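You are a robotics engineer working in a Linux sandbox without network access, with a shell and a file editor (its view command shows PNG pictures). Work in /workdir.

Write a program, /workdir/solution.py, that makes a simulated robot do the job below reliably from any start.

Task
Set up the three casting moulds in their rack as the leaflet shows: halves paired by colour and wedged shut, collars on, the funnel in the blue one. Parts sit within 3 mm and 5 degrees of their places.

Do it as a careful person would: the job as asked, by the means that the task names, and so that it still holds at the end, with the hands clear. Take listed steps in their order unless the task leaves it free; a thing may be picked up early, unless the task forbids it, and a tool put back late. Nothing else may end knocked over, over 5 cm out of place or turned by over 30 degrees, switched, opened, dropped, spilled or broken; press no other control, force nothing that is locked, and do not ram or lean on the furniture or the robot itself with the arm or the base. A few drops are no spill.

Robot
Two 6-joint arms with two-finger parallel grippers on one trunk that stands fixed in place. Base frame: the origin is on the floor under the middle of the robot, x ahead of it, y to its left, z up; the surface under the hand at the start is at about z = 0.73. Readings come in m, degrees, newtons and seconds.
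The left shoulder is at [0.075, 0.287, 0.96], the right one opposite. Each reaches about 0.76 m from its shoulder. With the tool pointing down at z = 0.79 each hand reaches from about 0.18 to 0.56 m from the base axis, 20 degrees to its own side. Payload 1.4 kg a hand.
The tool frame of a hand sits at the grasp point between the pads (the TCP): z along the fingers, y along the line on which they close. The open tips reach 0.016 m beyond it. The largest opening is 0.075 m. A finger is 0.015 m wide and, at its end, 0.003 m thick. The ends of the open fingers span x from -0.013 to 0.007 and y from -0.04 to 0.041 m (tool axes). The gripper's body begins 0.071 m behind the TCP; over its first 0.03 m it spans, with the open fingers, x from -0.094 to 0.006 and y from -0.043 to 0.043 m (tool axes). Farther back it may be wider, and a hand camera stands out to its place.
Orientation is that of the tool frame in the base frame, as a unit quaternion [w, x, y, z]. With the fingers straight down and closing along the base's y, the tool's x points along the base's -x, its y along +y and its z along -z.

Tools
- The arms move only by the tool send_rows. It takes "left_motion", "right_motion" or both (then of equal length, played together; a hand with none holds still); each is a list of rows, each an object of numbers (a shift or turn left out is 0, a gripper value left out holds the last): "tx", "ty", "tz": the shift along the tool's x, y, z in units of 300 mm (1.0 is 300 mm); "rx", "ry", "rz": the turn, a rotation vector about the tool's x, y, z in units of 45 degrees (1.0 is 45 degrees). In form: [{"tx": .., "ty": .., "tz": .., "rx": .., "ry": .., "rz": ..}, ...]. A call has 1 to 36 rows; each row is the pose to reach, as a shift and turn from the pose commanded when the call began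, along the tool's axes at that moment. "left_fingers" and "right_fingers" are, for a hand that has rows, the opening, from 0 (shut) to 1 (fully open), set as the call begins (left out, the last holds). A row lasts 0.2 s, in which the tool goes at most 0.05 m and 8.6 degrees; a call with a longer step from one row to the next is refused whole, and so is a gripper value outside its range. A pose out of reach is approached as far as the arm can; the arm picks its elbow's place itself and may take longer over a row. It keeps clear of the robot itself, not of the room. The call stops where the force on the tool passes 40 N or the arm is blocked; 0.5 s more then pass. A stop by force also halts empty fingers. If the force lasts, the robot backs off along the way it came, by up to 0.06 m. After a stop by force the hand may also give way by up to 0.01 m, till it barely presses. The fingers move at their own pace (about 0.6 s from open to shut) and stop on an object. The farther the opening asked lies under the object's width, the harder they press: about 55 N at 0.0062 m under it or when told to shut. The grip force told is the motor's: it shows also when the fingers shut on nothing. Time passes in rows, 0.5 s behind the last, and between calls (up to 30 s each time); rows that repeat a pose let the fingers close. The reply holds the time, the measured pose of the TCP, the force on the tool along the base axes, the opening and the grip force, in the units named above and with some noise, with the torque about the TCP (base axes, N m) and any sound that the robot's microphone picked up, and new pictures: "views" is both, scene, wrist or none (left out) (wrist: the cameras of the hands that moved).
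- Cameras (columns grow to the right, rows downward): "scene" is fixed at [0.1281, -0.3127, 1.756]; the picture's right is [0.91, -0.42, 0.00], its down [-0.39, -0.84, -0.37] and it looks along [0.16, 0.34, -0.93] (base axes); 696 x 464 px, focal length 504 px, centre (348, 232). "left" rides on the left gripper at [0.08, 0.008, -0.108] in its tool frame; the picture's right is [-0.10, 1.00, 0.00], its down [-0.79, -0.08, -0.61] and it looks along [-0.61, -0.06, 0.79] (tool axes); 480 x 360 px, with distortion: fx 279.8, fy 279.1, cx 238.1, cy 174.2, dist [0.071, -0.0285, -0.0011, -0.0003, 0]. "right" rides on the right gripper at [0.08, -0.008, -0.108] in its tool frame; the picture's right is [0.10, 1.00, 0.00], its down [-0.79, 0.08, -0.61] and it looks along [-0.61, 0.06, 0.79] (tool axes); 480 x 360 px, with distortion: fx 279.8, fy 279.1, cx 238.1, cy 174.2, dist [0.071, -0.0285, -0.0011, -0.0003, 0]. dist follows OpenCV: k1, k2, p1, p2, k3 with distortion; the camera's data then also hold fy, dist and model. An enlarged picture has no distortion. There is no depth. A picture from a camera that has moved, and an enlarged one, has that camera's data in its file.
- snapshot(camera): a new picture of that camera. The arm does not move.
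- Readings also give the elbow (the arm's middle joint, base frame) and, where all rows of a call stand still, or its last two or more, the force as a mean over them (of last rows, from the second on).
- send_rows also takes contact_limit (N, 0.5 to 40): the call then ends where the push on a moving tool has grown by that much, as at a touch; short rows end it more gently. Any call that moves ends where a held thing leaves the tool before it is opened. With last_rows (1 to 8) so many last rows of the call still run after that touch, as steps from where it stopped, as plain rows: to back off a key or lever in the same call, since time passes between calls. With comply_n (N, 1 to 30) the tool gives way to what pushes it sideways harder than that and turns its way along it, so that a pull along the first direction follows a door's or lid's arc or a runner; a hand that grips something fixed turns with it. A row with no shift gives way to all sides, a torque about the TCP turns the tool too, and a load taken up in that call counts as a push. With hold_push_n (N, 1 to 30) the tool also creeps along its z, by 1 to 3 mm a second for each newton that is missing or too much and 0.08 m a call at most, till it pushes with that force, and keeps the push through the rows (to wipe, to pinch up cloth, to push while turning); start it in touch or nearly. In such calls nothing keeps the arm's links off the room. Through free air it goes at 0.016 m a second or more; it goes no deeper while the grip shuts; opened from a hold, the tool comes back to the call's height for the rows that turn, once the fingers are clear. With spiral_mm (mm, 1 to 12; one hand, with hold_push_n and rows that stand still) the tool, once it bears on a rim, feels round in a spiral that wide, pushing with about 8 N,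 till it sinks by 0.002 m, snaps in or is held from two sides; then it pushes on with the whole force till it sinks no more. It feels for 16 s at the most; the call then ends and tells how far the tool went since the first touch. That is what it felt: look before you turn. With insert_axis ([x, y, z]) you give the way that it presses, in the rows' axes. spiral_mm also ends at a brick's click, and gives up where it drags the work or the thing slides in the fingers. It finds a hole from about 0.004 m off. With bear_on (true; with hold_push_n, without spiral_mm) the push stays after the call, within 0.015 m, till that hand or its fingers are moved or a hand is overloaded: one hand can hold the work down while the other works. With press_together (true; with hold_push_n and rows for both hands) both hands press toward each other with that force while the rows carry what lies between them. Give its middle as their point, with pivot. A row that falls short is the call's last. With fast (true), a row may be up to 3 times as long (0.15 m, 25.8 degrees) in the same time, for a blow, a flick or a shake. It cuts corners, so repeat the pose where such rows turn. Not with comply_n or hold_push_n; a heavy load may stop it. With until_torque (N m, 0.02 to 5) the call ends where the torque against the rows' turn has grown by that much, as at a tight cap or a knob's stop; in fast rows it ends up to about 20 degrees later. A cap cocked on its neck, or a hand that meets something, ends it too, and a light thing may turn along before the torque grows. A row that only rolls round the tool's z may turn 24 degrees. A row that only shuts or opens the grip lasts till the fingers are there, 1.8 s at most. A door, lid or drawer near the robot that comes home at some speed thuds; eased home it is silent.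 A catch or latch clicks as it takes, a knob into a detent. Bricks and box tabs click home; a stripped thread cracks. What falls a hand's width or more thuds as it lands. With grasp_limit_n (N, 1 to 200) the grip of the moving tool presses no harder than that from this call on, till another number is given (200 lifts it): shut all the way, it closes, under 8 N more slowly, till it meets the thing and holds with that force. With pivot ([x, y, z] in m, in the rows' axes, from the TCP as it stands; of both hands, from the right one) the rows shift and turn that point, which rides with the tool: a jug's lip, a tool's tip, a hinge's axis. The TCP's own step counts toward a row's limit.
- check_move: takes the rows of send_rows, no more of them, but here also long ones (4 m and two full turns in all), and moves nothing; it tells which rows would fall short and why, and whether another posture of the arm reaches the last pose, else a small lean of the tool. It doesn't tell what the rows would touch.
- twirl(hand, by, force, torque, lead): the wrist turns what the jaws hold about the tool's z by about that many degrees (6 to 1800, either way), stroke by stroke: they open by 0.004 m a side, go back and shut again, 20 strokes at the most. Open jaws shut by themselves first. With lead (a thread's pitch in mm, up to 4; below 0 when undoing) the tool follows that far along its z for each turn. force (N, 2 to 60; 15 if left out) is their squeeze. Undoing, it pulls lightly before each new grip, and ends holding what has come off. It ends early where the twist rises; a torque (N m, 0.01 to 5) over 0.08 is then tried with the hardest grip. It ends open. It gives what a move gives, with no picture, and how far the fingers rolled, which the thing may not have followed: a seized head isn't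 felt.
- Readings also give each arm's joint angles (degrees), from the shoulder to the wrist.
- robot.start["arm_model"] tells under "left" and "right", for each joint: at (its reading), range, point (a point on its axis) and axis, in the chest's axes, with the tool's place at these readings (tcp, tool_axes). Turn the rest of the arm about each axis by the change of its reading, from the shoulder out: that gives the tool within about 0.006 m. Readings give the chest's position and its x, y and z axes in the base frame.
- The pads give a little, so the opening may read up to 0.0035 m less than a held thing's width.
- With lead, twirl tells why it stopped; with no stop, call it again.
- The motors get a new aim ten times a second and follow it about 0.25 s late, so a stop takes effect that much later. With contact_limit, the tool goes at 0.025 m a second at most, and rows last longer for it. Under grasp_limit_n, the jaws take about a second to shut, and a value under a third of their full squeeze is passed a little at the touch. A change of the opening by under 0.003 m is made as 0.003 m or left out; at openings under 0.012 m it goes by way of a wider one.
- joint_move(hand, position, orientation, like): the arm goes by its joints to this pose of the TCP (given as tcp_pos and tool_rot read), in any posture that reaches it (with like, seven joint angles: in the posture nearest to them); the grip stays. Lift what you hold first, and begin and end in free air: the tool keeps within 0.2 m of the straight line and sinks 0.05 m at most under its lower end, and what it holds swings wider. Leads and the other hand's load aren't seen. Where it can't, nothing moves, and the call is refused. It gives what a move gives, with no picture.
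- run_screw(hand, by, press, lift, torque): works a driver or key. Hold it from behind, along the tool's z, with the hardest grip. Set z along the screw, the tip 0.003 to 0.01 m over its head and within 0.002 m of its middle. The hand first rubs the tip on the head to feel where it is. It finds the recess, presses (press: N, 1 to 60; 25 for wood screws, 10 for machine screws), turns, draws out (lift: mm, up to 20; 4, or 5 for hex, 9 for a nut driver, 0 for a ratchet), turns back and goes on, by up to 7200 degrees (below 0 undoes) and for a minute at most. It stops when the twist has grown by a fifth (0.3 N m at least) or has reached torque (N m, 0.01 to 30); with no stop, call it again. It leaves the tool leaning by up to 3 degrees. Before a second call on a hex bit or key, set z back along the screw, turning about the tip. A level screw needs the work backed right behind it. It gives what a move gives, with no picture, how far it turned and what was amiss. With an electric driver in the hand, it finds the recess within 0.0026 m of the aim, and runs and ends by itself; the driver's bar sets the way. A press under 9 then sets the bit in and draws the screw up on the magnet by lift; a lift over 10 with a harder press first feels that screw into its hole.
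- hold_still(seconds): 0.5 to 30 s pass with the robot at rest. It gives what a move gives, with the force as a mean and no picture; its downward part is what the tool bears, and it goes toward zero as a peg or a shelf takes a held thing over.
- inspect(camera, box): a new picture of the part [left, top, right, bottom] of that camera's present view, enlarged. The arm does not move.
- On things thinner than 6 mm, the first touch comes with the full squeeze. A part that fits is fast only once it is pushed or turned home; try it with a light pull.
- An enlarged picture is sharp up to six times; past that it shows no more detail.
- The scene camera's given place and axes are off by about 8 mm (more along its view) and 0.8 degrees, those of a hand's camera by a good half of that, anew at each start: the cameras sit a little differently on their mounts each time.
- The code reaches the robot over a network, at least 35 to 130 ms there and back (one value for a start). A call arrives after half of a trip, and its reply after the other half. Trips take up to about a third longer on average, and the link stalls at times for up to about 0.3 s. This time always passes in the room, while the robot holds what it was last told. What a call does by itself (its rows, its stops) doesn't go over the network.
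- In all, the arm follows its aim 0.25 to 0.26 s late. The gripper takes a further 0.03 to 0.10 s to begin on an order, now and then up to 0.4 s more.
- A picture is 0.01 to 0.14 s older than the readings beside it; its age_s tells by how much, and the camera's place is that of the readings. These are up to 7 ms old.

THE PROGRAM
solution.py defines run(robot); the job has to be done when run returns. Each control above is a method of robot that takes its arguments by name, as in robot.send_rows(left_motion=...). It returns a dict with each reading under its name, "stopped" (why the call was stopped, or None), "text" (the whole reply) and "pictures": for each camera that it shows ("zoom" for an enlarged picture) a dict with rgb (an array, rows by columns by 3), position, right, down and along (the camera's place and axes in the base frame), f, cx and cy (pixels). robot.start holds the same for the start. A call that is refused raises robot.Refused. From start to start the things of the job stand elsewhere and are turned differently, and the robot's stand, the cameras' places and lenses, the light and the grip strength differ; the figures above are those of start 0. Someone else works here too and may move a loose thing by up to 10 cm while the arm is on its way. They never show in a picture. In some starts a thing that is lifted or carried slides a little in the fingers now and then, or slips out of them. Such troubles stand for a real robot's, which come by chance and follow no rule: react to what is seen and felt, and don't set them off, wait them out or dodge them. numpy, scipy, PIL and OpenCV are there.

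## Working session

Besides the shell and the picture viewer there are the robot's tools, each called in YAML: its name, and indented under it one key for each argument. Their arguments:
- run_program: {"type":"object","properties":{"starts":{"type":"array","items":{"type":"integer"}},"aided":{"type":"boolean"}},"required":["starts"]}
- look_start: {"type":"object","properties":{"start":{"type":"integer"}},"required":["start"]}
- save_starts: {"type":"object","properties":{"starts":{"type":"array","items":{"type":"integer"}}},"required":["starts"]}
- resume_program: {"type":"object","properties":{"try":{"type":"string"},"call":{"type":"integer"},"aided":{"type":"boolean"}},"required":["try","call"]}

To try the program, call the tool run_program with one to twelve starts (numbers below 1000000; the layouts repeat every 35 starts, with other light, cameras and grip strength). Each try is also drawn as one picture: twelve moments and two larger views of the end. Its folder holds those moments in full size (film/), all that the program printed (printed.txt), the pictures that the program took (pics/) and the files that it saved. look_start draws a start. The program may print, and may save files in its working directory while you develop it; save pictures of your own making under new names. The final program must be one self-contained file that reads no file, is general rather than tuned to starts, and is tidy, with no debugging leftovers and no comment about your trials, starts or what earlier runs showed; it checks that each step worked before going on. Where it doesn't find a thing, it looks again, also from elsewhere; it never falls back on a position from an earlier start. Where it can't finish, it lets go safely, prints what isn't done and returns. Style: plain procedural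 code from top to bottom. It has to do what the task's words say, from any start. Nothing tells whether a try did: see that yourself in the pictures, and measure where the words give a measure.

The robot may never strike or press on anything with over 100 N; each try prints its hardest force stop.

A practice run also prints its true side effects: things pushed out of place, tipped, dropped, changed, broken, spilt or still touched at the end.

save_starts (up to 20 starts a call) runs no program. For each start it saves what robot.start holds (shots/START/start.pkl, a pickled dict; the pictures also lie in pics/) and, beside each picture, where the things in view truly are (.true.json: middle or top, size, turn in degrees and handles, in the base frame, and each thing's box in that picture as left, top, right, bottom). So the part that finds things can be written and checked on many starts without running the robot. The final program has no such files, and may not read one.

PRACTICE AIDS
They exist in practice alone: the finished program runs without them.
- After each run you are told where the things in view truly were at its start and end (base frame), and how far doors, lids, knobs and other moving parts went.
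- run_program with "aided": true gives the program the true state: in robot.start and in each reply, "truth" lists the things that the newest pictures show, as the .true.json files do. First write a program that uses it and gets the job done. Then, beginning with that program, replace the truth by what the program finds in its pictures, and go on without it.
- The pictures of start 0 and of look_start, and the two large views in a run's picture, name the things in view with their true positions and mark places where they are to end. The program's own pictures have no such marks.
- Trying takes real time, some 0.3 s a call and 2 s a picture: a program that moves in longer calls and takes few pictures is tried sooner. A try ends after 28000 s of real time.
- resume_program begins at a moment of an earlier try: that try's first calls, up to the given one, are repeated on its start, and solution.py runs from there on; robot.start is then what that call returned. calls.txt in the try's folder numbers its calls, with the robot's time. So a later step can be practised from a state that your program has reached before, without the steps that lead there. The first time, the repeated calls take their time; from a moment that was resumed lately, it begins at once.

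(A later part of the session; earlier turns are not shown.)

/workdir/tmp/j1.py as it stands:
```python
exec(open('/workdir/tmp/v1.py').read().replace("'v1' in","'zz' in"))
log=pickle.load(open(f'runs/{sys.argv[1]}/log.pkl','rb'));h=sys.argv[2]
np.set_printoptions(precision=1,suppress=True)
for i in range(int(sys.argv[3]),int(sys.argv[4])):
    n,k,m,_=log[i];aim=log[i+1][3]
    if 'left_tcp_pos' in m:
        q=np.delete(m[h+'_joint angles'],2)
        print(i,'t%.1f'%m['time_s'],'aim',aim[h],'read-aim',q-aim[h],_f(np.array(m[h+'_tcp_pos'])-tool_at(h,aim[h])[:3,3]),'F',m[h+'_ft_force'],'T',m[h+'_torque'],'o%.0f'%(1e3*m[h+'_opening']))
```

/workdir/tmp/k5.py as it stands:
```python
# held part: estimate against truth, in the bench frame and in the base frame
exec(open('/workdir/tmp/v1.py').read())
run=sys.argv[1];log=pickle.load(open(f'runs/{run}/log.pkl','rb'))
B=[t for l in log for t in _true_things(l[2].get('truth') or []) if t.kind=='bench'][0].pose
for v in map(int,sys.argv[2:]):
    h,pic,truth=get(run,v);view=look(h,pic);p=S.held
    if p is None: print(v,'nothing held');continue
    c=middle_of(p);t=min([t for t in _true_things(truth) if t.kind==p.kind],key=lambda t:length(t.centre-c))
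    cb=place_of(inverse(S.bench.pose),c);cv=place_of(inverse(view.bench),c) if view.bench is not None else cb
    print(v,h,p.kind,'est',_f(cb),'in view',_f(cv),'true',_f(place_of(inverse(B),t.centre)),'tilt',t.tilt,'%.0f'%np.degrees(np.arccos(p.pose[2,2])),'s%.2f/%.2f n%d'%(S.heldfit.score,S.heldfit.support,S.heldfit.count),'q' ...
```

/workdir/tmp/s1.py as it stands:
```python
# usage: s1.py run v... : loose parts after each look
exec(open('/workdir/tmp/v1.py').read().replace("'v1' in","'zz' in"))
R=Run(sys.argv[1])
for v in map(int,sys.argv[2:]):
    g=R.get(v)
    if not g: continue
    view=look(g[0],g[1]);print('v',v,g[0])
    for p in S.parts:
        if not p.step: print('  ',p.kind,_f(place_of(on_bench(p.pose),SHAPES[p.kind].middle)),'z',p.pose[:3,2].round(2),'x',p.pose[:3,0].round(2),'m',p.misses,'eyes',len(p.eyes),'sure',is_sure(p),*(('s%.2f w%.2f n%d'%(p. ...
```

```bash
cd /workdir && ls runs | tail -9; grep -v CHECK runs/026_start51/dbg.txt | tail -42; echo; for s in 61 38; do echo == $s; grep -v '^\[' runs/026_start$s/dbg.txt; done
```

```text
025_start17
026_start36
026_start38
026_start40
026_start42
026_start51
026_start52
026_start54
026_start61
[136 v45] front half blue left final cost 1.7 from (-13.0 -354.5 0.2) w58 tilt 30>30
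[138 v46]   pick 0.035 seen 0.87 (0.4 -0.9 1.0) 0.3deg gap 30.0
[141 v47]   pick 0.0 seen 0.81 (0.1 -1.1 1.3) 0.3deg gap 30.0
[145 v47]   grip 57.8 of 58.0, 30N res (-2.4 2.6 -0.8)
[153 v50]   lined 1.5deg (3.2 -0.3 2.2) res (-2.7 -0.7 -1.8) held 0.79 n119 bench
[155 v51]   lined 0.4deg (2.2 -0.6 2.7) res (-2.0 0.6 -3.1) held 0.80 n119 bench
[157 v52]   lined 0.6deg (2.0 -0.1 0.8) res (-1.3 -0.2 -0.8) held 0.82 n121 bench
[159 v53]   lined 0.6deg (2.1 0.8 0.5) res (-1.3 0.0 -0.3) held 0.81 n121 bench
[161 v54]   lined 0.4deg (0.6 -0.9 -0.6) res (-0.9 -0.1 1.1) held 0.83 n121 bench
[164 v55]   lowered 0.3deg (5.8 -0.7 -3.1) res (0.2 -0.3 1.0) F [0.6, -0.2, 0.0] held 0.84
[165 v55]   pushed res (-0.2 -0.1 1.0) F [-2.4, -0.4, 0.0]
[166 v55]   pushed res (-0.2 0.1 3.0) F [-3.3, 1.6, 0.5]
[171 v56] front half green left final cost 2.4 from (-122.0 -289.2 0.5) w58 tilt 6>6
[173 v57]   pick 0.035 seen 0.84 (0.3 -1.0 1.1) 0.6deg gap 10.7
[176 v58]   pick 0.0 seen 0.84 (-0.9 -1.6 1.2) 0.7deg gap 10.9
[180 v58]   grip 57.8 of 58.0, 30N res (0.5 -0.6 1.4)
[188 v61]   lined 0.6deg (-0.2 -1.4 1.9) res (1.4 0.8 -1.4) held 0.78 n127 bench
[190 v62]   lined 1.1deg (-1.8 1.4 -2.5) res (0.4 -0.4 1.6) held 0.75 n142 bench
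[192 v63]   lined 0.3deg (-0.3 0.9 0.3) res (1.1 -0.4 0.1) held 0.75 n128 bench
[194 v64]   lowered 0.6deg (5.1 0.2 -1.3) res (-0.2 0.1 -0.3) F [-0.3, 0.0, 0.5] held 0.79
[195 v64]   pushed res (-0.3 0.5 0.4) F [0.4, -0.1, -2.0]
[196 v64]   pushed res (-0.7 -0.1 1.7) F [-2.3, 0.3, 1.4]
[201 v65] front half yellow left final cost 1.0 from (40.3 271.0 0.5) w58 tilt 30>30
[203 v66]   pick 0.035 seen 0.68 (-0.9 -1.2 -0.4) 0.3deg gap 30.0
[207 v67]   pick 0.0 seen 0.79 (-1.0 -0.5 0.3) 0.2deg gap 30.0
[211 v67]   grip 57.8 of 58.0, 34N res (-1.0 -1.8 -2.8)
  !! 212 stopped in row 7 (left hand): the held thing left the tool; the commanded pose is now the measured one ['stopped in row 7 (left hand): the held thing left the tool; the commanded pose is now the measured one']
front half of the yellow mould: the left arm stopped short (stopped in row 7 (left hand): the held thing left the tool; the commanded pose is now the measured one)
[226 v73] front half yellow left VIA (-160.0 360.0 0.0) cost 9.1 from (22.0 263.2 14.8) w58 tilt 18>72
[243 v81] front half yellow left VIA (-160.0 360.0 0.0) cost 9.1 from (22.6 262.3 15.1) w58 tilt 18>72
[252 v85] front half yellow left VIA (-160.0 360.0 0.0) cost 9.1 from (23.0 263.1 15.1) w58 tilt 18>72
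[254 v86]   pick 0.035 seen 0.59 (-1.0 -0.5 0.4) 0.3deg gap 4.1
front half of the yellow mould: the left arm does not reach there
[263 v88] front half yellow left VIA (-160.0 360.0 0.0) cost 9.6 from (22.8 262.5 15.1) w58 tilt 18>72
front half of the yellow mould: the left arm does not reach there
[266 v89] front half yellow left VIA (20.0 360.0 0.0) cost 10.3 from (-56.7 231.9 15.1) w58 tilt 30>60
front half of the yellow mould: the left arm does not reach there
the left arm cannot follow a straight line here
the left arm cannot follow a straight line here
the left arm cannot follow a straight line here
the left arm cannot follow a straight line here
cpu 113 views 90 troubles 8

== 61
front half of the green mould: the left arm does not reach there
front half of the green mould: the left arm does not reach there
collar of the green mould: the collar does not go into its seat
collar of the yellow mould: the collar does not go into its seat
collar of the yellow mould: the collar does not go into its seat
All three moulds are set up.
cpu 193 views 307 troubles 5
== 38
front half of the blue mould: the left hand met something on its way
collar of the yellow mould: the fingers did not close on the collar as planned
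All three moulds are set up.
cpu 120 views 190 troubles 2
```

```bash
cd /workdir && python tmp/v1.py 026_start51 68 73 74 86 89 90; python tmp/s1.py 026_start51 73 74 75 81 82 86 87 88 89 90 2>&1 | cut -c1-260; python tmp/j1.py 026_start51 left 250 276 2>&1 | cut -c1-150
```

```text
v 73 left
   wedge (-162.7 -74.2 35.7) z [ 0. -0.  1.] x [ 1.   -0.01 -0.  ] m 0 eyes 5 sure True
   wedge (-162.9 0.9 36.0) z [ 0. -0.  1.] x [ 1.    0.01 -0.  ] m 0 eyes 4 sure True
   collar (-72.4 332.4 13.2) z [-0. -0.  1.] x [1.   0.05 0.  ] m 0 eyes 12 sure True
   collar (-80.4 219.6 13.6) z [-0. -0.  1.] x [1.   0.02 0.  ] m 0 eyes 16 sure True s0.83 w0.80 n90
   collar (-102.1 -142.3 13.7) z [-0. -0.  1.] x [ 1.   -0.03  0.  ] m 0 eyes 11 sure True
   funnel (-118.7 -367.0 31.4) z [0. 0. 1.] x [ 1.   -0.01 -0.  ] m 0 eyes 6 sure True
   wedge (-145.6 146.5 4.7) z [0.98 0.14 0.15] x [-0.15 -0.02  0.99] m 0 eyes 6 sure True s0.96 w0.90 n59
   half (-17.6 247.7 14.9) z [-0.93 -0.37  0.  ] x [ 0. -0.  1.] m 0 eyes 2 sure True s0.94 w0.82 n107
v 74 left
   wedge (-162.7 -74.2 35.7) z [ 0. -0.  1.] x [ 1.   -0.01 -0.  ] m 0 eyes 5 sure True
   wedge (-162.9 0.9 36.0) z [ 0. -0.  1.] x [ 1.    0.01 -0.  ] m 0 eyes 4 sure True
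   collar (-71.8 332.9 13.2) z [-0. -0.  1.] x [1.   0.06 0.  ] m 0 eyes 13 sure True s0.83 w0.73 n95
   collar (-80.1 219.7 13.6) z [-0. -0.  1.] x [1.   0.02 0.  ] m 0 eyes 17 sure True s0.83 w0.74 n81
   collar (-102.1 -142.3 13.7) z [-0. -0.  1.] x [ 1.   -0.03  0.  ] m 0 eyes 11 sure True
   funnel (-118.7 -367.0 31.4) z [0. 0. 1.] x [ 1.   -0.01 -0.  ] m 0 eyes 6 sure True
   wedge (-145.6 146.5 4.7) z [0.98 0.14 0.15] x [-0.15 -0.02  0.99] m 0 eyes 6 sure True
   half (-17.0 247.5 14.8) z [ 0.93  0.37 -0.  ] x [ 0. -0.  1.] m 0 eyes 1 sure False s0.73 w0.46 n91
v 75 left
   wedge (-162.7 -74.2 35.7) z [ 0. -0.  1.] x [ 1.   -0.01 -0.  ] m 0 eyes 5 sure True
   wedge (-162.9 0.9 36.0) z [ 0. -0.  1.] x [ 1.    0.01 -0.  ] m 0 eyes 4 sure True
   collar (-71.8 332.9 13.2) z [-0. -0.  1.] x [1.   0.06 0.  ] m 0 eyes 13 sure True
   collar (-80.1 219.8 13.7) z [-0. -0.  1.] x [1.   0.01 0.  ] m 0 eyes 17 sure True s0.87 w0.76 n72
   collar (-102.1 -142.3 13.7) z [-0. -0.  1.] x [ 1.   -0.03  0.  ] m 0 eyes 11 sure True
   funnel (-118.7 -367.0 31.4) z [0. 0. 1.] x [ 1.   -0.01 -0.  ] m 0 eyes 6 sure True
   wedge (-145.1 146.3 4.7) z [0.98 0.15 0.15] x [-0.15 -0.02  0.99] m 0 eyes 7 sure True s0.77 w0.53 n63
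   half (-17.1 247.6 14.8) z [ 0.93  0.37 -0.  ] x [ 0. -0.  1.] m 0 eyes 1 sure False s0.61 w0.42 n72
v 81 left
   wedge (-162.7 -74.2 35.7) z [ 0. -0.  1.] x [ 1.   -0.01 -0.  ] m 0 eyes 5 sure True
   wedge (-162.9 0.9 36.0) z [ 0. -0.  1.] x [ 1.    0.01 -0.  ] m 0 eyes 4 sure True
   collar (-72.1 332.5 13.3) z [-0. -0.  1.] x [1.   0.06 0.  ] m 0 eyes 13 sure True
   collar (-80.0 219.3 13.7) z [-0. -0.  1.] x [1.   0.02 0.  ] m 0 eyes 17 sure True s0.85 w0.72 n72
   collar (-101.3 -141.9 13.6) z [-0. -0.  1.] x [ 1.   -0.02  0.  ] m 0 eyes 11 sure True
   funnel (-118.7 -367.0 31.4) z [0. 0. 1.] x [ 1.   -0.01 -0.  ] m 0 eyes 6 sure True
   wedge (-144.2 146.8 4.8) z [0.98 0.15 0.15] x [-0.15 -0.03  0.99] m 0 eyes 8 sure True
   half (-17.0 247.0 15.0) z [-0.93 -0.37 -0.  ] x [-0.  0.  1.] m 0 eyes 3 sure True s1.00 w0.95 n56
v 82 left
   wedge (-162.7 -74.2 35.7) z [ 0. -0.  1.] x [ 1.   -0.01 -0.  ] m 0 eyes 5 sure True
   wedge (-162.9 0.9 36.0) z [ 0. -0.  1.] x [ 1.    0.01 -0.  ] m 0 eyes 4 sure True
   collar (-71.9 333.1 13.3) z [-0. -0.  1.] x [1.   0.04 0.  ] m 0 eyes 13 sure True s0.84 w0.74 n96
   collar (-79.9 219.5 13.8) z [-0. -0.  1.] x [1.   0.02 0.  ] m 0 eyes 17 sure True s0.83 w0.75 n82
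   collar (-101.3 -141.9 13.6) z [-0. -0.  1.] x [ 1.   -0.02  0.  ] m 0 eyes 11 sure True
   funnel (-118.7 -367.0 31.4) z [0. 0. 1.] x [ 1.   -0.01 -0.  ] m 0 eyes 6 sure True
   wedge (-144.2 146.8 4.8) z [0.98 0.15 0.15] x [-0.15 -0.03  0.99] m 0 eyes 8 sure True
   half (-17.2 247.7 14.9) z [ 0.93  0.37 -0.  ] x [ 0. -0.  1.] m 0 eyes 1 sure False s0.73 w0.48 n91
v 86 left
   wedge (-162.7 -74.2 35.7) z [ 0. -0.  1.] x [ 1.   -0.01 -0.  ] m 0 eyes 5 sure True
   wedge (-162.6 1.1 35.9) z [ 0. -0.  1.] x [ 1.    0.01 -0.  ] m 0 eyes 5 sure True
   collar (-71.5 333.2 13.3) z [-0. -0.  1.] x [1.   0.05 0.  ] m 0 eyes 13 sure True s0.84 w0.72 n95
   collar (-79.4 219.5 13.8) z [-0.  0.  1.] x [1.   0.02 0.  ] m 0 eyes 17 sure True s0.83 w0.75 n82
   collar (-101.3 -141.9 13.6) z [-0. -0.  1.] x [ 1.   -0.02  0.  ] m 0 eyes 11 sure True
   funnel (-118.7 -367.0 31.4) z [0. 0. 1.] x [ 1.   -0.01 -0.  ] m 0 eyes 6 sure True
   wedge (-144.3 146.9 4.9) z [0.98 0.14 0.15] x [-0.15 -0.03  0.99] m 0 eyes 10 sure True
   half (-16.8 247.4 15.1) z [-0.93 -0.37 -0.  ] x [-0. -0.  1.] m 0 eyes 3 sure False s0.59 w0.71 n104
v 87 left
   wedge (-162.7 -74.2 35.7) z [ 0. -0.  1.] x [ 1.   -0.01 -0.  ] m 0 eyes 5 sure True
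   wedge (-162.6 1.1 35.9) z [ 0. -0.  1.] x [ 1.    0.01 -0.  ] m 0 eyes 5 sure True
   collar (-70.9 333.7 13.3) z [-0. -0.  1.] x [1.   0.05 0.  ] m 0 eyes 14 sure True s0.84 w0.72 n105
   collar (-79.2 219.6 13.8) z [-0. -0.  1.] x [1.   0.02 0.  ] m 0 eyes 18 sure True s0.73 w0.65 n91
   collar (-101.3 -141.9 13.6) z [-0. -0.  1.] x [ 1.   -0.02  0.  ] m 0 eyes 11 sure True
   funnel (-118.7 -367.0 31.4) z [0. 0. 1.] x [ 1.   -0.01 -0.  ] m 0 eyes 6 sure True
   wedge (-144.3 146.9 4.9) z [0.98 0.14 0.15] x [-0.15 -0.03  0.99] m 0 eyes 10 sure True
   half (-16.8 247.4 15.1) z [0.93 0.37 0.  ] x [-0. -0.  1.] m 0 eyes 4 sure False s0.82 w0.58 n89
v 88 left
   wedge (-162.7 -74.2 35.7) z [ 0. -0.  1.] x [ 1.   -0.01 -0.  ] m 0 eyes 5 sure True
   wedge (-162.6 1.1 35.9) z [ 0. -0.  1.] x [ 1.    0.01 -0.  ] m 0 eyes 5 sure True
   collar (-71.5 333.2 13.3) z [-0. -0.  1.] x [1.   0.06 0.  ] m 0 eyes 14 sure True s0.90 w0.84 n93
   collar (-79.5 219.3 13.8) z [-0. -0.  1.] x [1.   0.02 0.  ] m 0 eyes 18 sure True s0.84 w0.80 n85
   collar (-101.3 -141.9 13.6) z [-0. -0.  1.] x [ 1.   -0.02  0.  ] m 0 eyes 11 sure True
   funnel (-118.7 -367.0 31.4) z [0. 0. 1.] x [ 1.   -0.01 -0.  ] m 0 eyes 6 sure True
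   wedge (-144.6 146.0 4.9) z [0.98 0.14 0.15] x [-0.15 -0.03  0.99] m 0 eyes 11 sure True s0.83 w0.74 n48
   half (-16.8 247.1 15.1) z [-0.93 -0.37 -0.  ] x [ 0. -0.  1.] m 0 eyes 5 sure True s0.99 w0.94 n84
v 89 left
   wedge (-162.7 -74.2 35.7) z [ 0. -0.  1.] x [ 1.   -0.01 -0.  ] m 0 eyes 5 sure True
   wedge (-162.6 1.1 35.9) z [ 0. -0.  1.] x [ 1.    0.02 -0.  ] m 0 eyes 5 sure True
   collar (-71.5 333.5 13.3) z [-0. -0.  1.] x [1.   0.07 0.  ] m 0 eyes 14 sure True s0.85 w0.79 n96
   collar (-79.6 219.5 13.8) z [-0. -0.  1.] x [1.   0.02 0.  ] m 0 eyes 18 sure True s0.79 w0.71 n86
   collar (-101.3 -141.9 13.6) z [-0. -0.  1.] x [ 1.   -0.02  0.  ] m 0 eyes 11 sure True
   funnel (-118.7 -367.0 31.4) z [0. 0. 1.] x [ 1.   -0.01 -0.  ] m 0 eyes 6 sure True
   wedge (-144.6 146.0 4.9) z [0.98 0.14 0.15] x [-0.15 -0.03  0.99] m 0 eyes 11 sure True
   half (-17.1 247.3 15.1) z [0.93 0.37 0.  ] x [ 0. -0.  1.] m 0 eyes 5 sure True s0.75 w0.52 n91
v 90 left
   wedge (-162.7 -74.2 35.7) z [ 0. -0.  1.] x [ 1.   -0.01 -0.  ] m 0 eyes 5 sure True
   wedge (-162.6 1.1 35.9) z [ 0. -0.  1.] x [ 1.    0.02 -0.  ] m 0 eyes 5 sure True
   collar (-72.0 333.0 13.4) z [-0.   -0.01  1.  ] x [1.   0.07 0.  ] m 0 eyes 15 sure True s0.74 w0.70 n90
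   collar (-79.6 219.5 13.8) z [-0. -0.  1.] x [1.   0.02 0.  ] m 0 eyes 18 sure True
   collar (-101.3 -141.9 13.6) z [-0. -0.  1.] x [ 1.   -0.02  0.  ] m 0 eyes 11 sure True
   funnel (-118.7 -367.0 31.4) z [0. 0. 1.] x [ 1.   -0.01 -0.  ] m 0 eyes 6 sure True
   wedge (-144.6 146.0 4.9) z [0.98 0.14 0.15] x [-0.15 -0.03  0.99] m 0 eyes 11 sure True
   half (-17.1 247.5 15.2) z [-0.93 -0.37  0.  ] x [ 0. -0.  1.] m 0 eyes 6 sure True s0.99 w0.95 n73
251 t424.9 aim [-17.4  -6.6 122.7  57.1  90.8 -85.1] read-aim [-0.3  0.7  0.2 -0.  -0.5 -0.5] (-1.3 -0.5 -4.0) F [-0.1, 0.2, -2.6] T [-0.02, -0.03, -0
253 t432.2 aim [-24.8  -3.6 137.4  27.   89.   -5.8] read-aim [ 0.  -0.2 -0.7  0.7  0.1 -0.4] (1.3 1.6 3.5) F [0.0, -0.8, 1.3] T [0.02, 0.03, 0.01] o7
255 t435.9 aim [-23.8  10.4 140.2  10.4  89.8  -5.9] read-aim [ 0.1 -0.6 -0.2  0.6 -0.2  0.2] (0.3 -0.7 2.9) F [-0.1, 0.1, 1.3] T [-0.06, 0.04, -0.04]
256 t436.7 aim [-23.8  10.4 140.2  10.4  89.8  -5.9] read-aim [ 0.1 -0.6 -0.2  0.6 -0.2  0.2] (0.3 -0.7 2.9) F [-0.8, 1.0, 1.2] T [0.0, 0.02, -0.04] o
258 t439.9 aim [-23.8  10.4 140.2  10.4  89.8  -5.9] read-aim [ 0.1 -0.6 -0.2  0.6 -0.2  0.2] (0.2 -0.9 2.8) F [-0.5, 0.1, 0.7] T [-0.02, 0.01, -0.03]
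259 t441.3 aim [-23.8  10.4 140.2  10.4  89.8  -5.9] read-aim [ 0.1 -0.6 -0.2  0.6 -0.2  0.2] (0.2 -0.9 2.8) F [0.1, 1.1, 1.8] T [-0.04, 0.04, -0.04] 
260 t443.3 aim [-24.    0.1 138.4  21.7  89.6  -5.9] read-aim [-0.1  0.6  0.4 -0.2 -0.1 -0. ] (-2.7 -1.4 -4.5) F [1.2, -1.7, -3.4] T [0.01, -0.07, 0.0
261 t444.8 aim [-24.3 -10.9 133.4  37.6  89.6  -6.1] read-aim [ 0.1  0.3  0.3  0.3 -0.1  0.1] (-2.8 -1.8 -2.5) F [0.2, 0.2, -4.1] T [0.04, -0.08, -0.0
262 t448.3 aim [-30.   -6.3 130.5  41.9  90.6  86. ] read-aim [-0.1 -0.5  0.3 -0.1 -0.1 -0.7] (-1.6 -0.6 0.4) F [-1.5, -0.5, -0.7] T [-0.01, -0.06, -0
264 t455.0 aim [-24.   -3.8 137.5  27.   89.   -6.7] read-aim [-0.1 -0.3  0.   0.1  0.5  0.5] (-0.6 1.5 1.3) F [-0.3, -0.6, 0.9] T [0.03, 0.07, 0.04] 
266 t458.6 aim [-24.   -3.8 137.5  27.   89.   -6.7] read-aim [-0.  -0.3  0.   0.1  0.6  0.6] (-0.7 1.2 1.2) F [1.0, 0.8, 0.8] T [-0.01, 0.02, 0.04] o
267 t463.8 aim [-22.5  64.3  61.   83.4  91.6  -4.3] read-aim [-0.3 -0.7  0.4 -0.5 -0.5 -0.2] (1.1 1.1 2.2) F [-5.4, -1.8, 0.9] T [0.0, -0.03, -0.04] 
269 t466.1 aim [-22.5  64.3  61.   83.4  91.6  -4.3] read-aim [-0.3 -0.7  0.4 -0.5 -0.5 -0.2] (1.2 1.0 2.2) F [-4.2, -1.8, 2.1] T [0.03, -0.04, -0.01]
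270 t467.5 aim [-22.5  64.3  61.   83.4  91.6  -4.3] read-aim [-0.3 -0.7  0.4 -0.5 -0.5 -0.2] (1.2 1.0 2.1) F [-5.0, -1.3, 0.8] T [-0.03, -0.06, 0.0] 
271 t469.1 aim [-22.5  64.3  61.   83.4  91.6  -4.3] read-aim [-0.3 -0.7  0.4 -0.5 -0.5 -0.2] (1.3 1.0 2.1) F [-4.3, -1.9, 1.5] T [-0.06, -0.07, -0.02
272 t470.6 aim [-22.5  64.3  61.   83.4  91.6  -4.3] read-aim [-0.3 -0.7  0.4 -0.5 -0.5 -0.2] (1.3 1.0 2.1) F [-4.3, -0.9, 2.0] T [0.01, -0.05, -0.01]
273 t472.2 aim [-22.5  64.3  61.   83.4  91.6  -4.3] read-aim [-0.3 -0.7  0.3 -0.5 -0.5 -0.2] (1.3 1.0 2.1) F [-4.0, -1.4, 0.8] T [-0.06, -0.04, -0.02
274 t473.6 aim [-22.5  64.3  61.   83.4  91.6  -4.3] read-aim [-0.3 -0.7  0.3 -0.5 -0.5 -0.2] (1.4 1.0 2.0) F [-4.6, -1.4, 1.4] T [-0.03, -0.03, -0.01
275 t475.2 aim [-22.5  64.3  61.   83.4  91.6  -4.3] read-aim [-0.3 -0.6  0.3 -0.5 -0.5 -0.2] (1.4 1.0 2.0) F [-3.2, -1.9, 1.5] T [-0.02, -0.08, 0.0] 
```

View /workdir/tmp/a.png

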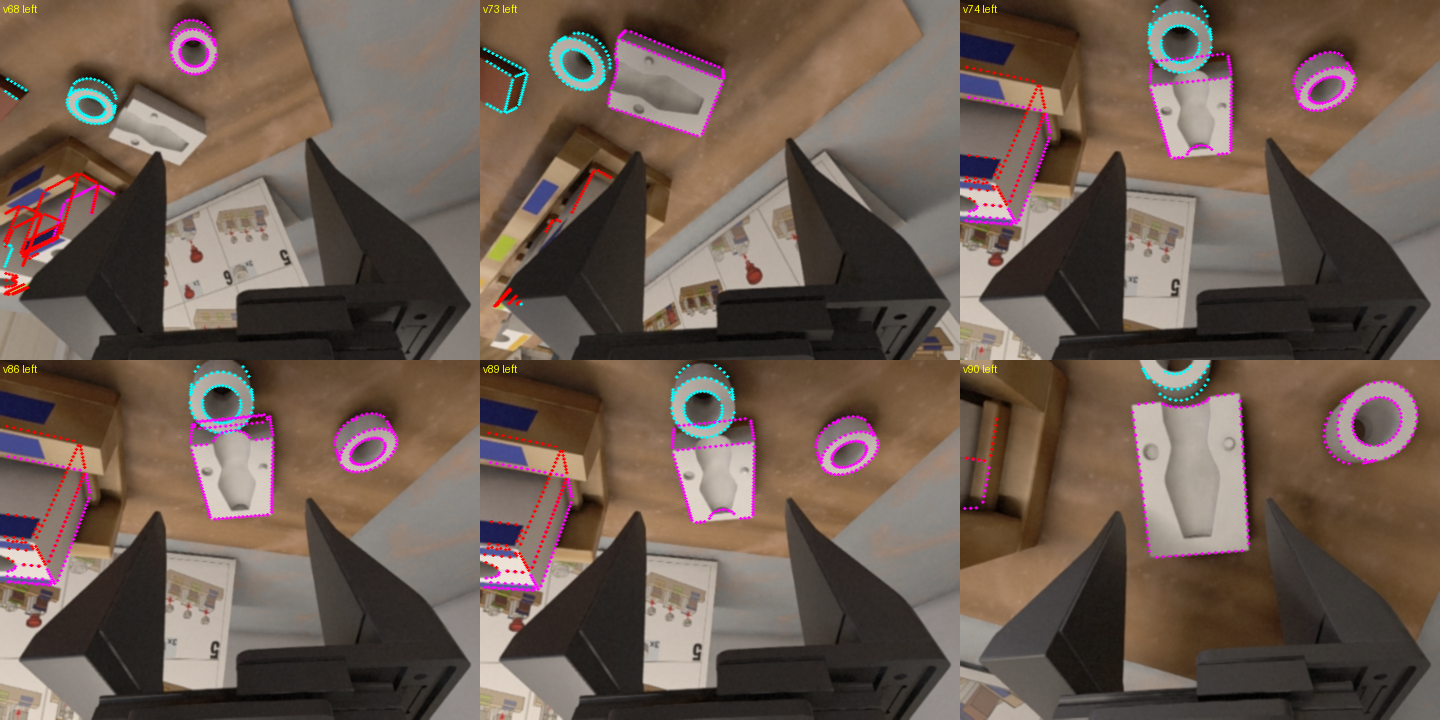

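```bash
cd /workdir && sed -n '/^def edges_in_view/,/^def feature_maps/p' src/p3_vision.py
```

```text
def edges_in_view(view, form, pose, blockers):
    """The edge points of a shape that show: places, pixels, left normals and the colours on both sides."""
    eye = place_of(inverse(pose), view.camera[:3, 3])
    edges = form.edges
    sight = unit(eye - edges[:, :3])
    left, right = (edges[:, 6:9] * sight).sum(1), (edges[:, 9:12] * sight).sum(1)
    clear = (np.maximum(left, right) > 0.12) & (np.minimum(abs(left), abs(right)) > 0.06)
    shows = np.where(edges[:, 14] > 0, left * right < 0, clear)
    if len(form.solids) > 1:
        shows[shows] = ~hidden(form.solids, edges[shows, :3], eye)
    edges, faces = edges[shows], np.c_[left, right][shows] > 0
    points = transform(pose, edges[:, :3])
    pixels = project(view, points)[0]
    keep = in_frame(view, pixels)
    keep[keep] = ~hidden(blockers, points[keep], view.camera[:3, 3])
    edges, faces, points, pixels = edges[keep], faces[keep], points[keep], pixels[keep]
    along = unit(project(view, points + edges[:, 3:6] @ pose[:3, :3].T * 1e-4)[0] - pixels)
    colours = edges[:, 12:14].astype(int)
    own = faces & (colours != PLAIN)
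    signs = np.where(own, 1.0, -0.5) * (np.where(own, colours, colours[:, ::-1]) != PLAIN)
    return SimpleNamespace(points=points, pixels=pixels, normals=along[:, ::-1] * (1, -1), share=len(points) / max(1, shows.sum()),
                           colours=np.where(own, colours, colours[:, ::-1]), signs=signs)


def colour_at(view, colours, pixels):
    spots = np.clip(np.rint(pixels).astype(int), 0, view.size - 1)
    return view.colours[colours, spots[..., 1], spots[..., 0]]


def match_edges(view, seen, reach):
    """For each edge point, the offset along its normal to the likeliest edge, and that edge's strength."""
    offsets = np.arange(-reach - 2, reach + 3)
    lines = seen.pixels[:, None] + offsets[:, None] * seen.normals[:, None]
    along = seen.normals[:, None, ::-1] * (1, -1)
    profile = sum(cv2.remap(view.smooth, (lines + step * along).astype(np.float32), None, cv2.INTER_LINEAR,
                            borderMode=cv2.BORDER_REPLICATE) for step in (-1.5, 0, 1.5)) / 3
    slope = length(profile[:, 2:] - profile[:, :-2]) / 2
    before, peak, after = slope[:, :-2], slope[:, 1:-1], slope[:, 2:]
    strength = ramp(peak / (profile[:, 2:-2].mean(-1) + 40), 0.012, 0.07) * ((peak >= before) & (peak > after))
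    fitting = (colour_at(view, seen.colours[:, :1], lines[:, 4:]) * seen.signs[:, :1]
               + colour_at(view, seen.colours[:, 1:], lines[:, :-4]) * seen.signs[:, 1:])
    merit = np.sqrt(strength) * (1.1 + fitting) * np.exp(-0.7 * (offsets[2:-2] / reach) ** 2)
    best = np.arange(len(merit)), merit.argmax(1)
    fine = 0.5 * (before[best] - after[best]) / np.minimum(before[best] - 2 * peak[best] + after[best], -1e-6)
    return offsets[2:-2][best[1]] + np.clip(fine, -1, 1), strength[best]


def belief(angles, shifts, frame=np.eye(4)):
    """Information matrix for a pose that is known to within these degrees and metres along a frame's axes."""
    axes = np.kron(np.eye(2), frame[:3, :3])
    return axes @ np.diag(1 / np.r_[np.radians(angles), shifts] ** 2) @ axes.T


def fit_shape(view, form, pose, prior, blockers=(), reaches=(8, 5, 3, 2, 2), expected=None):
    """Moves a shape until its edges lie on those of the picture; prior ties it to the expected pose."""
    expected = pose if expected is None else expected
    blockers = in_the_way(view, view.blockers + list(blockers), form, pose)
    for reach in reaches:
        seen = edges_in_view(view, form, pose, blockers)
        if len(seen.points) < 12:
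            return NO_FIT
        offsets, strength = match_edges(view, seen, reach)
        middle = place_of(pose, form.middle)
        local = transform(inverse(view.camera), seen.points)
        scaled = seen.normals * view.focal / local[:, 2:]
        slope = np.c_[scaled, -(scaled * local[:, :2]).sum(1) / local[:, 2]] @ view.camera[:3, :3].T
        jacobian = np.c_[np.cross(seen.points - middle, slope), slope]
        drift = change_between(expected, pose, form.middle)
        step, noise = np.zeros(6), max(1.0, reach / 2)
        for spread in (1.0, 0.5, 0.3, 0.3, 0.3):
            weight = np.sqrt(strength) / (1 + ((offsets - jacobian @ step) / (spread * reach)) ** 2) ** 2 / noise ** 2
            information = (jacobian.T * weight) @ jacobian
            step = np.linalg.solve(information + prior, (jacobian.T * weight) @ offsets - prior @ drift)
        pose = nudged(pose, form.middle, step)
    backing = np.sqrt(strength) * np.exp(-((offsets - jacobian @ step) / 0.9) ** 2)
    facing = (seen.normals @ turn("z", np.arange(0, 180, 15))[:, :2, 0].T) ** 4
    support, weakest = backing.mean(), (backing @ facing / (facing.sum(0) + 0.5)).min()
    sides = seen.pixels[:, None] + seen.normals[:, None] * np.array([[2.0], [-2.0]])
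    own = seen.signs > 0
    tints = [colour_at(view, colour, sides[own & (seen.colours == colour)]).mean() for colour in np.unique(seen.colours[own])
             if (own & (seen.colours == colour)).sum() > 5]
    tint = np.mean(tints) if tints else 0.0
    return SimpleNamespace(pose=pose, score=support * min(1.0, 0.25 + tint), support=support, weakest=weakest, tint=tint,
                           share=seen.share, count=len(seen.points), information=information, seen=seen)


def evidence(fit):
    """Ranks rival fits: of two equally good ones, the one that explains more edges wins."""
    return (fit.score - 0.4) * fit.count if fit.count else -99.0


def feature_maps(view):
```

```bash
cd /workdir && grep -v CHECK runs/026_start61/dbg.txt | grep -B5 'does not reach' | cut -c1-120;  grep -v CHECK runs/026_start61/dbg.txt | grep -A26 'collar green' | head -34| cut -c1-120; grep -v CHECK runs/026_start38/dbg.txt | grep -B4 -A2 'met some\|did not close' | cut -c1-120
```

```text
[233 v78]   lined 0.3deg (1.4 -0.1 -0.9) res (-1.0 0.7 0.3) held 0.75 n72 bench
[236 v79]   lowered 1.0deg (8.9 -0.3 -1.9) res (-0.7 0.8 0.7) F [2.4, -0.1, 0.2] held 0.69
[237 v79]   pushed res (-1.2 1.1 1.4) F [-6.4, 3.5, -0.1]
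[238 v79]   pushed res (-1.0 0.7 2.9) F [-6.6, 3.3, -1.0]
[243 v80] front half green left VIA (-160.0 240.0 0.0) cost 16.1 from (85.3 310.3 -0.7) w28~ tilt 72>72
front half of the green mould: the left arm does not reach there
[249 v81] front half green left VIA (-160.0 240.0 0.0) cost 16.7 from (86.3 310.6 -1.0) w28~ tilt 72>72
front half of the green mould: the left arm does not reach there
[588 v179] collar green left final cost 2.2 from (-104.2 -321.4 1.3) w39 tilt 42>42
[590 v180]   pick 0.035 seen 0.72 (-1.7 -2.1 3.2) 0.3deg gap 10.4
[593 v181]   pick 0.0 seen 0.62 (-2.3 -1.4 4.4) 0.4deg gap 11.1
[597 v181]   grip 37.4 of 39.0, 16N res (-1.7 1.1 -0.6)
[605 v184]   lined 0.7deg (1.8 -0.1 -0.5) res (-0.9 1.2 1.2) held 0.70 n100 bench
[607 v185]   lined 0.4deg (0.5 0.7 -1.1) res (-0.4 0.3 0.5) held 0.68 n100 bench
[610 v186]   lowered 2.9deg (-2.7 -0.3 -6.4) res (2.9 -1.6 8.2) F [4.1, -2.7, 2.9] held 0.61
[613 v187]   lined 0.5deg (0.7 0.6 -0.4) res (-0.6 -0.2 -0.4) held 0.66 n101 bench
[615 v188]   lowered 1.1deg (-3.8 -1.7 -7.1) res (4.8 -1.3 8.0) F [3.9, -3.0, 3.3] held 0.46
[618 v189]   lined 3.2deg (-0.1 1.3 -0.5) res (-0.7 -1.2 0.6) held 0.64 n69 bench
[620 v190]   lined 0.5deg (0.8 1.3 -0.2) res (-0.6 -0.1 -0.2) held 0.66 n68 bench
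[622 v191]   lined 0.4deg (0.8 -0.0 1.7) res (0.5 0.9 -0.8) held 0.68 n68 bench
[624 v192]   lowered 0.7deg (-4.7 -1.8 -6.2) res (3.7 -2.8 7.1) F [1.4, -1.9, 1.8] held 0.64
[627 v193]   lined 0.3deg (-1.2 -0.6 -1.3) res (0.2 -0.6 0.7) held 0.69 n68 bench
[629 v194]   lined 0.1deg (-0.7 0.9 -0.1) res (0.2 -0.3 -0.1) held 0.66 n68 bench
[631 v195]   lined 0.2deg (0.3 1.1 0.8) res (0.1 -0.4 -0.1) held 0.63 n69 bench
[633 v196]   lined 0.4deg (-0.6 -1.0 -2.0) res (-0.2 -0.5 0.9) held 0.71 n68 bench
[636 v197]   lowered 3.8deg (-4.8 -3.0 -7.7) res (3.2 -2.5 8.7) F [2.1, -1.3, 2.0] held 0.57
[639 v198]   lined 0.3deg (1.1 0.2 -1.1) res (0.5 0.4 1.1) held 0.61 n69 bench
[641 v199]   lined 0.1deg (0.5 -0.0 0.0) res (-0.3 0.1 0.1) held 0.64 n69 bench
[643 v200]   lowered 1.3deg (-4.8 -0.3 -7.7) res (2.7 -2.1 8.1) F [0.1, 0.2, 4.3] held 0.66
[646 v201]   lined 0.5deg (1.3 1.2 2.1) res (-0.2 -0.1 -2.7) held 0.58 n68 bench
[648 v202]   lined 0.3deg (0.9 0.7 2.1) res (-1.3 0.1 -1.7) held 0.54 n69 bench
[650 v203]   lined 0.1deg (0.2 0.2 -1.5) res (0.1 -0.1 1.1) held 0.60 n68 bench
[653 v204]   lowered 1.3deg (-4.6 -2.7 -7.2) res (3.0 -0.9 9.0) F [0.9, -1.1, 2.0] held 0.55
collar of the green mould: the collar does not go into its seat
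[663 v207]   lined 1.6deg (-0.5 -1.9 2.6) res (0.3 0.8 -0.7) held 0.73 n68 bench
--
[670 v209] collar green left final cost 2.4 from (-158.5 182.8 -0.2) w39 tilt 37>36
[672 v210]   pick 0.035 seen 0.78 (-0.5 3.7 1.5) 0.2deg gap 12.8
[675 v211]   pick 0.0 seen 0.81 (0.2 3.7 1.2) 0.6deg gap 12.6
[679 v211]   grip 37.1 of 39.0, 17N res (0.1 0.6 1.1)
[687 v214]   lined 0.3deg (1.3 0.6 1.3) res (-1.0 1.2 -1.0) held 0.78 n65 bench
[689 v215]   lined 0.3deg (1.6 -0.2 -0.7) res (-1.3 0.6 0.3) held 0.79 n65 bench
[136 v46] front half blue left final cost 1.3 from (-82.5 404.4 0.5) w58 tilt 30>30
[139 v47]   pick 0.035 seen 0.80 (0.4 -3.5 1.1) 0.7deg gap 21.3
[142 v48]   pick 0.0 seen 0.81 (-0.4 -2.6 2.1) 1.0deg gap 21.1
[146 v48]   grip 57.8 of 58.0, 36N res (-0.4 -0.2 -1.4)
front half of the blue mould: the left hand met something on its way
[161 v53]   lined 1.0deg (8.2 -0.9 2.4) res (-1.8 -0.3 -0.9) held 0.70 n153 NOBENCH
[163 v54]   lined 0.6deg (1.5 -0.3 -0.5) res (-0.8 0.5 0.5) held 0.70 n153 NOBENCH
--
[535 v169] collar yellow left final cost 1.4 from (-33.2 -233.9 1.3) w39 tilt 6>6
[537 v170]   pick 0.035 seen 0.79 (0.1 1.1 -0.4) 0.1deg gap 13.2
[540 v171]   pick 0.0 seen 0.71 (0.4 0.7 -0.8) 0.2deg gap 13.0
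[544 v171]   grip 0.0 of 39.0, 46N res (-0.1 0.7 1.5)
collar of the yellow mould: the fingers did not close on the collar as planned
[548 v171] collar yellow right final cost 1.5 from (-33.2 -233.3 1.3) w39 tilt 30>30
[554 v173] collar yellow left final cost 1.0 from (11.4 -207.0 0.1) w39 tilt 6>6
```

```bash
cd /workdir && python tmp/j1.py 026_start61 left 602 626 | cut -c1-135; python tmp/k5.py 026_start61 185 186 187 188 | cut -c1-200;  python tmp/v1.py 026_start61 185 186 188; cp tmp/a.png tmp/b.png; python tmp/v1.py 026_start38 49 50 51 170 171 172; python tmp/k5.py 026_start38 49 50 51 | cut -c1-200
```

```text
602 t981.2 aim [ 36.3  46.4  63.5  38.6 111.5  29.1] read-aim [-0.2 -1.1  0.6 -0.1 -0.3 -0.5] (-0.3 1.8 6.5) F [1.3, 0.5, 1.6] T [0.07,
603 t982.2 aim [ 36.1  46.8  65.5  36.2 110.9  29. ] read-aim [ 0.  -0.9  0.   0.5  0.3 -0.4] (0.1 1.2 8.2) F [1.0, 0.1, 1.8] T [0.07, 
604 t983.8 aim [ 36.   47.4  67.3  33.9 111.2  29.1] read-aim [ 0.  -1.1  0.4  0.   0.  -0.3] (-0.4 1.0 6.8) F [0.5, 0.0, 0.6] T [0.05,
606 t986.8 aim [ 36.4  46.9  68.4  32.5 111.7  28.7] read-aim [-0.3 -1.   0.2  0.2 -0.7 -0. ] (0.4 0.9 7.2) F [-0.4, 0.9, 1.1] T [0.01,
608 t988.1 aim [ 36.   47.3  69.6  31.  111.2  28.7] read-aim [ 0.1 -0.9  0.1  0.4 -0.2 -0. ] (-0.7 -0.7 7.0) F [0.4, -1.1, 2.5] T [0.0
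609 t989.2 aim [ 36.   47.7  70.6  29.5 111.2  28.7] read-aim [ 0.1 -1.3 -0.4  0.1  0.  -0. ] (2.5 -2.7 14.5) F [4.1, -2.7, 2.9] T [0.0
611 t991.2 aim [ 36.   45.5  68.3  31.6 111.3  28.7] read-aim [-0.1  0.8  0.5  0.1 -0.1 -0. ] (-2.8 2.6 -11.2) F [-0.6, 2.0, -1.8] T [0
612 t993.6 aim [ 37.1  44.1  75.2  25.1 113.6  27.8] read-aim [-0.2 -1.   0.5 -0.  -0.5  0.4] (0.1 0.4 6.5) F [-1.1, 1.2, 1.3] T [-0.08
614 t995.8 aim [ 36.7  45.2  77.   22.4 113.2  28.3] read-aim [ 0.1 -1.4  0.1 -0.9  0.4 -0.1] (4.5 -2.3 14.1) F [3.9, -3.0, 3.3] T [0.0
616 t997.8 aim [ 36.7  42.9  75.1  23.5 113.9  28.1] read-aim [ 0.1  0.8  1.2 -0.5 -0.3  0.1] (-4.7 1.9 -14.1) F [-3.3, 3.5, -1.9] T [-
617 t1000.0 aim [ 37.3  44.2  75.7  23.9 114.5  27.3] read-aim [-0.1 -0.9 -0.1  0.4 -0.3  0.4] (-0.2 -0.6 7.6) F [-0.1, -0.8, 0.4] T [-
619 t1003.0 aim [ 37.7  42.2  81.1  17.4 115.9  26.7] read-aim [-0.1 -1.1  0.3  0.1 -0.4  0.5] (-0.3 -0.0 6.7) F [0.0, -0.2, 1.2] T [0.
621 t1005.9 aim [ 37.4  42.1  81.5  16.5 116.2  26.5] read-aim [ 0.1 -0.7  0.1  0.3 -0.2  0.4] (-1.0 -1.3 5.3) F [-2.4, 2.6, 2.4] T [0.
623 t1007.4 aim [ 37.4  43.4  82.8  14.1 116.1  26.9] read-aim [ 0.  -1.2 -0.3 -0.3  0.   0. ] (3.5 -3.0 13.0) F [1.4, -1.9, 1.8] T [0.
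625 t1009.1 aim [ 37.4  41.1  80.8  15.6 116.1  26.8] read-aim [ 0.   1.   0.7 -0.2 -0.1  0.1] (-3.7 2.3 -13.6) F [-1.6, 1.4, -2.4] T [
185 left collar est (5.0 -2.1 125.9) in view (5.5 -1.2 125.1) true (3.5 -3.5 126.0) tilt 1 1 s0.68/0.68 n100 q [ 36.  46.  69.  30. 113.  29.] off [ 0.2 -0.3  0.4 -2.8  1.5  0.7] bz (9.6 1.4 -3.4)
186 left collar est (8.5 -0.8 117.8) in view (9.2 0.3 116.4) true (6.4 -3.5 117.0) tilt 4 3 s0.61/0.61 n98 q [ 36.  46.  71.  27. 113.  29.] off [ 0.2 -0.3  0.4 -2.8  1.5  0.7] bz (9.6 1.4 -3.4)
187 left collar est (4.1 -3.2 125.0) in view (4.7 -1.8 124.3) true (2.1 -4.9 125.0) tilt 1 1 s0.66/0.66 n101 q [ 37.  43.  76.  23. 115.  29.] off [ 0.2 -0.3  0.4 -2.9  1.5  0.7] bz (9.6 1.5 -3.4)
188 left collar est (9.1 -0.0 118.5) in view (9.7 1.3 117.2) true (6.4 -3.5 118.0) tilt 4 1 s0.46/0.46 n101 q [ 37.  44.  77.  19. 115.  29.] off [ 0.2 -0.3  0.4 -2.9  1.5  0.7] bz (9.6 1.5 -3.3)
49 left half est (-84.6 399.2 144.6) in view (-84.6 399.2 144.6) true (-78.0 400.0 142.0) tilt 0 1 s0.83/0.83 n153 q [-53.   2. 119.  30.  87.  -9.] off [-0.4 -0.4  0.4  0.9  0.1  0.5] bz (-5.6 2.2 1.
50 left half est (-18.9 102.2 161.3) in view (-18.7 101.6 161.8) true (-18.0 102.0 161.0) tilt 0 1 s0.77/0.77 n143 q [  4. -15. 130.  36.  92.   3.] off [-0.4 -0.4  0.4  0.9  0.1  0.5] bz (-5.6 2.2 1.
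51 left half est (-21.3 102.7 151.3) in view (-20.0 101.9 152.3) true (-19.0 102.0 150.0) tilt 4 4 s0.76/0.78 n147 q [  4. -15. 133.  33.  92.   3.] off [-0.4 -0.4  0.4  0.9  0.1  0.5] bz (-5.5 2.1 1.
```

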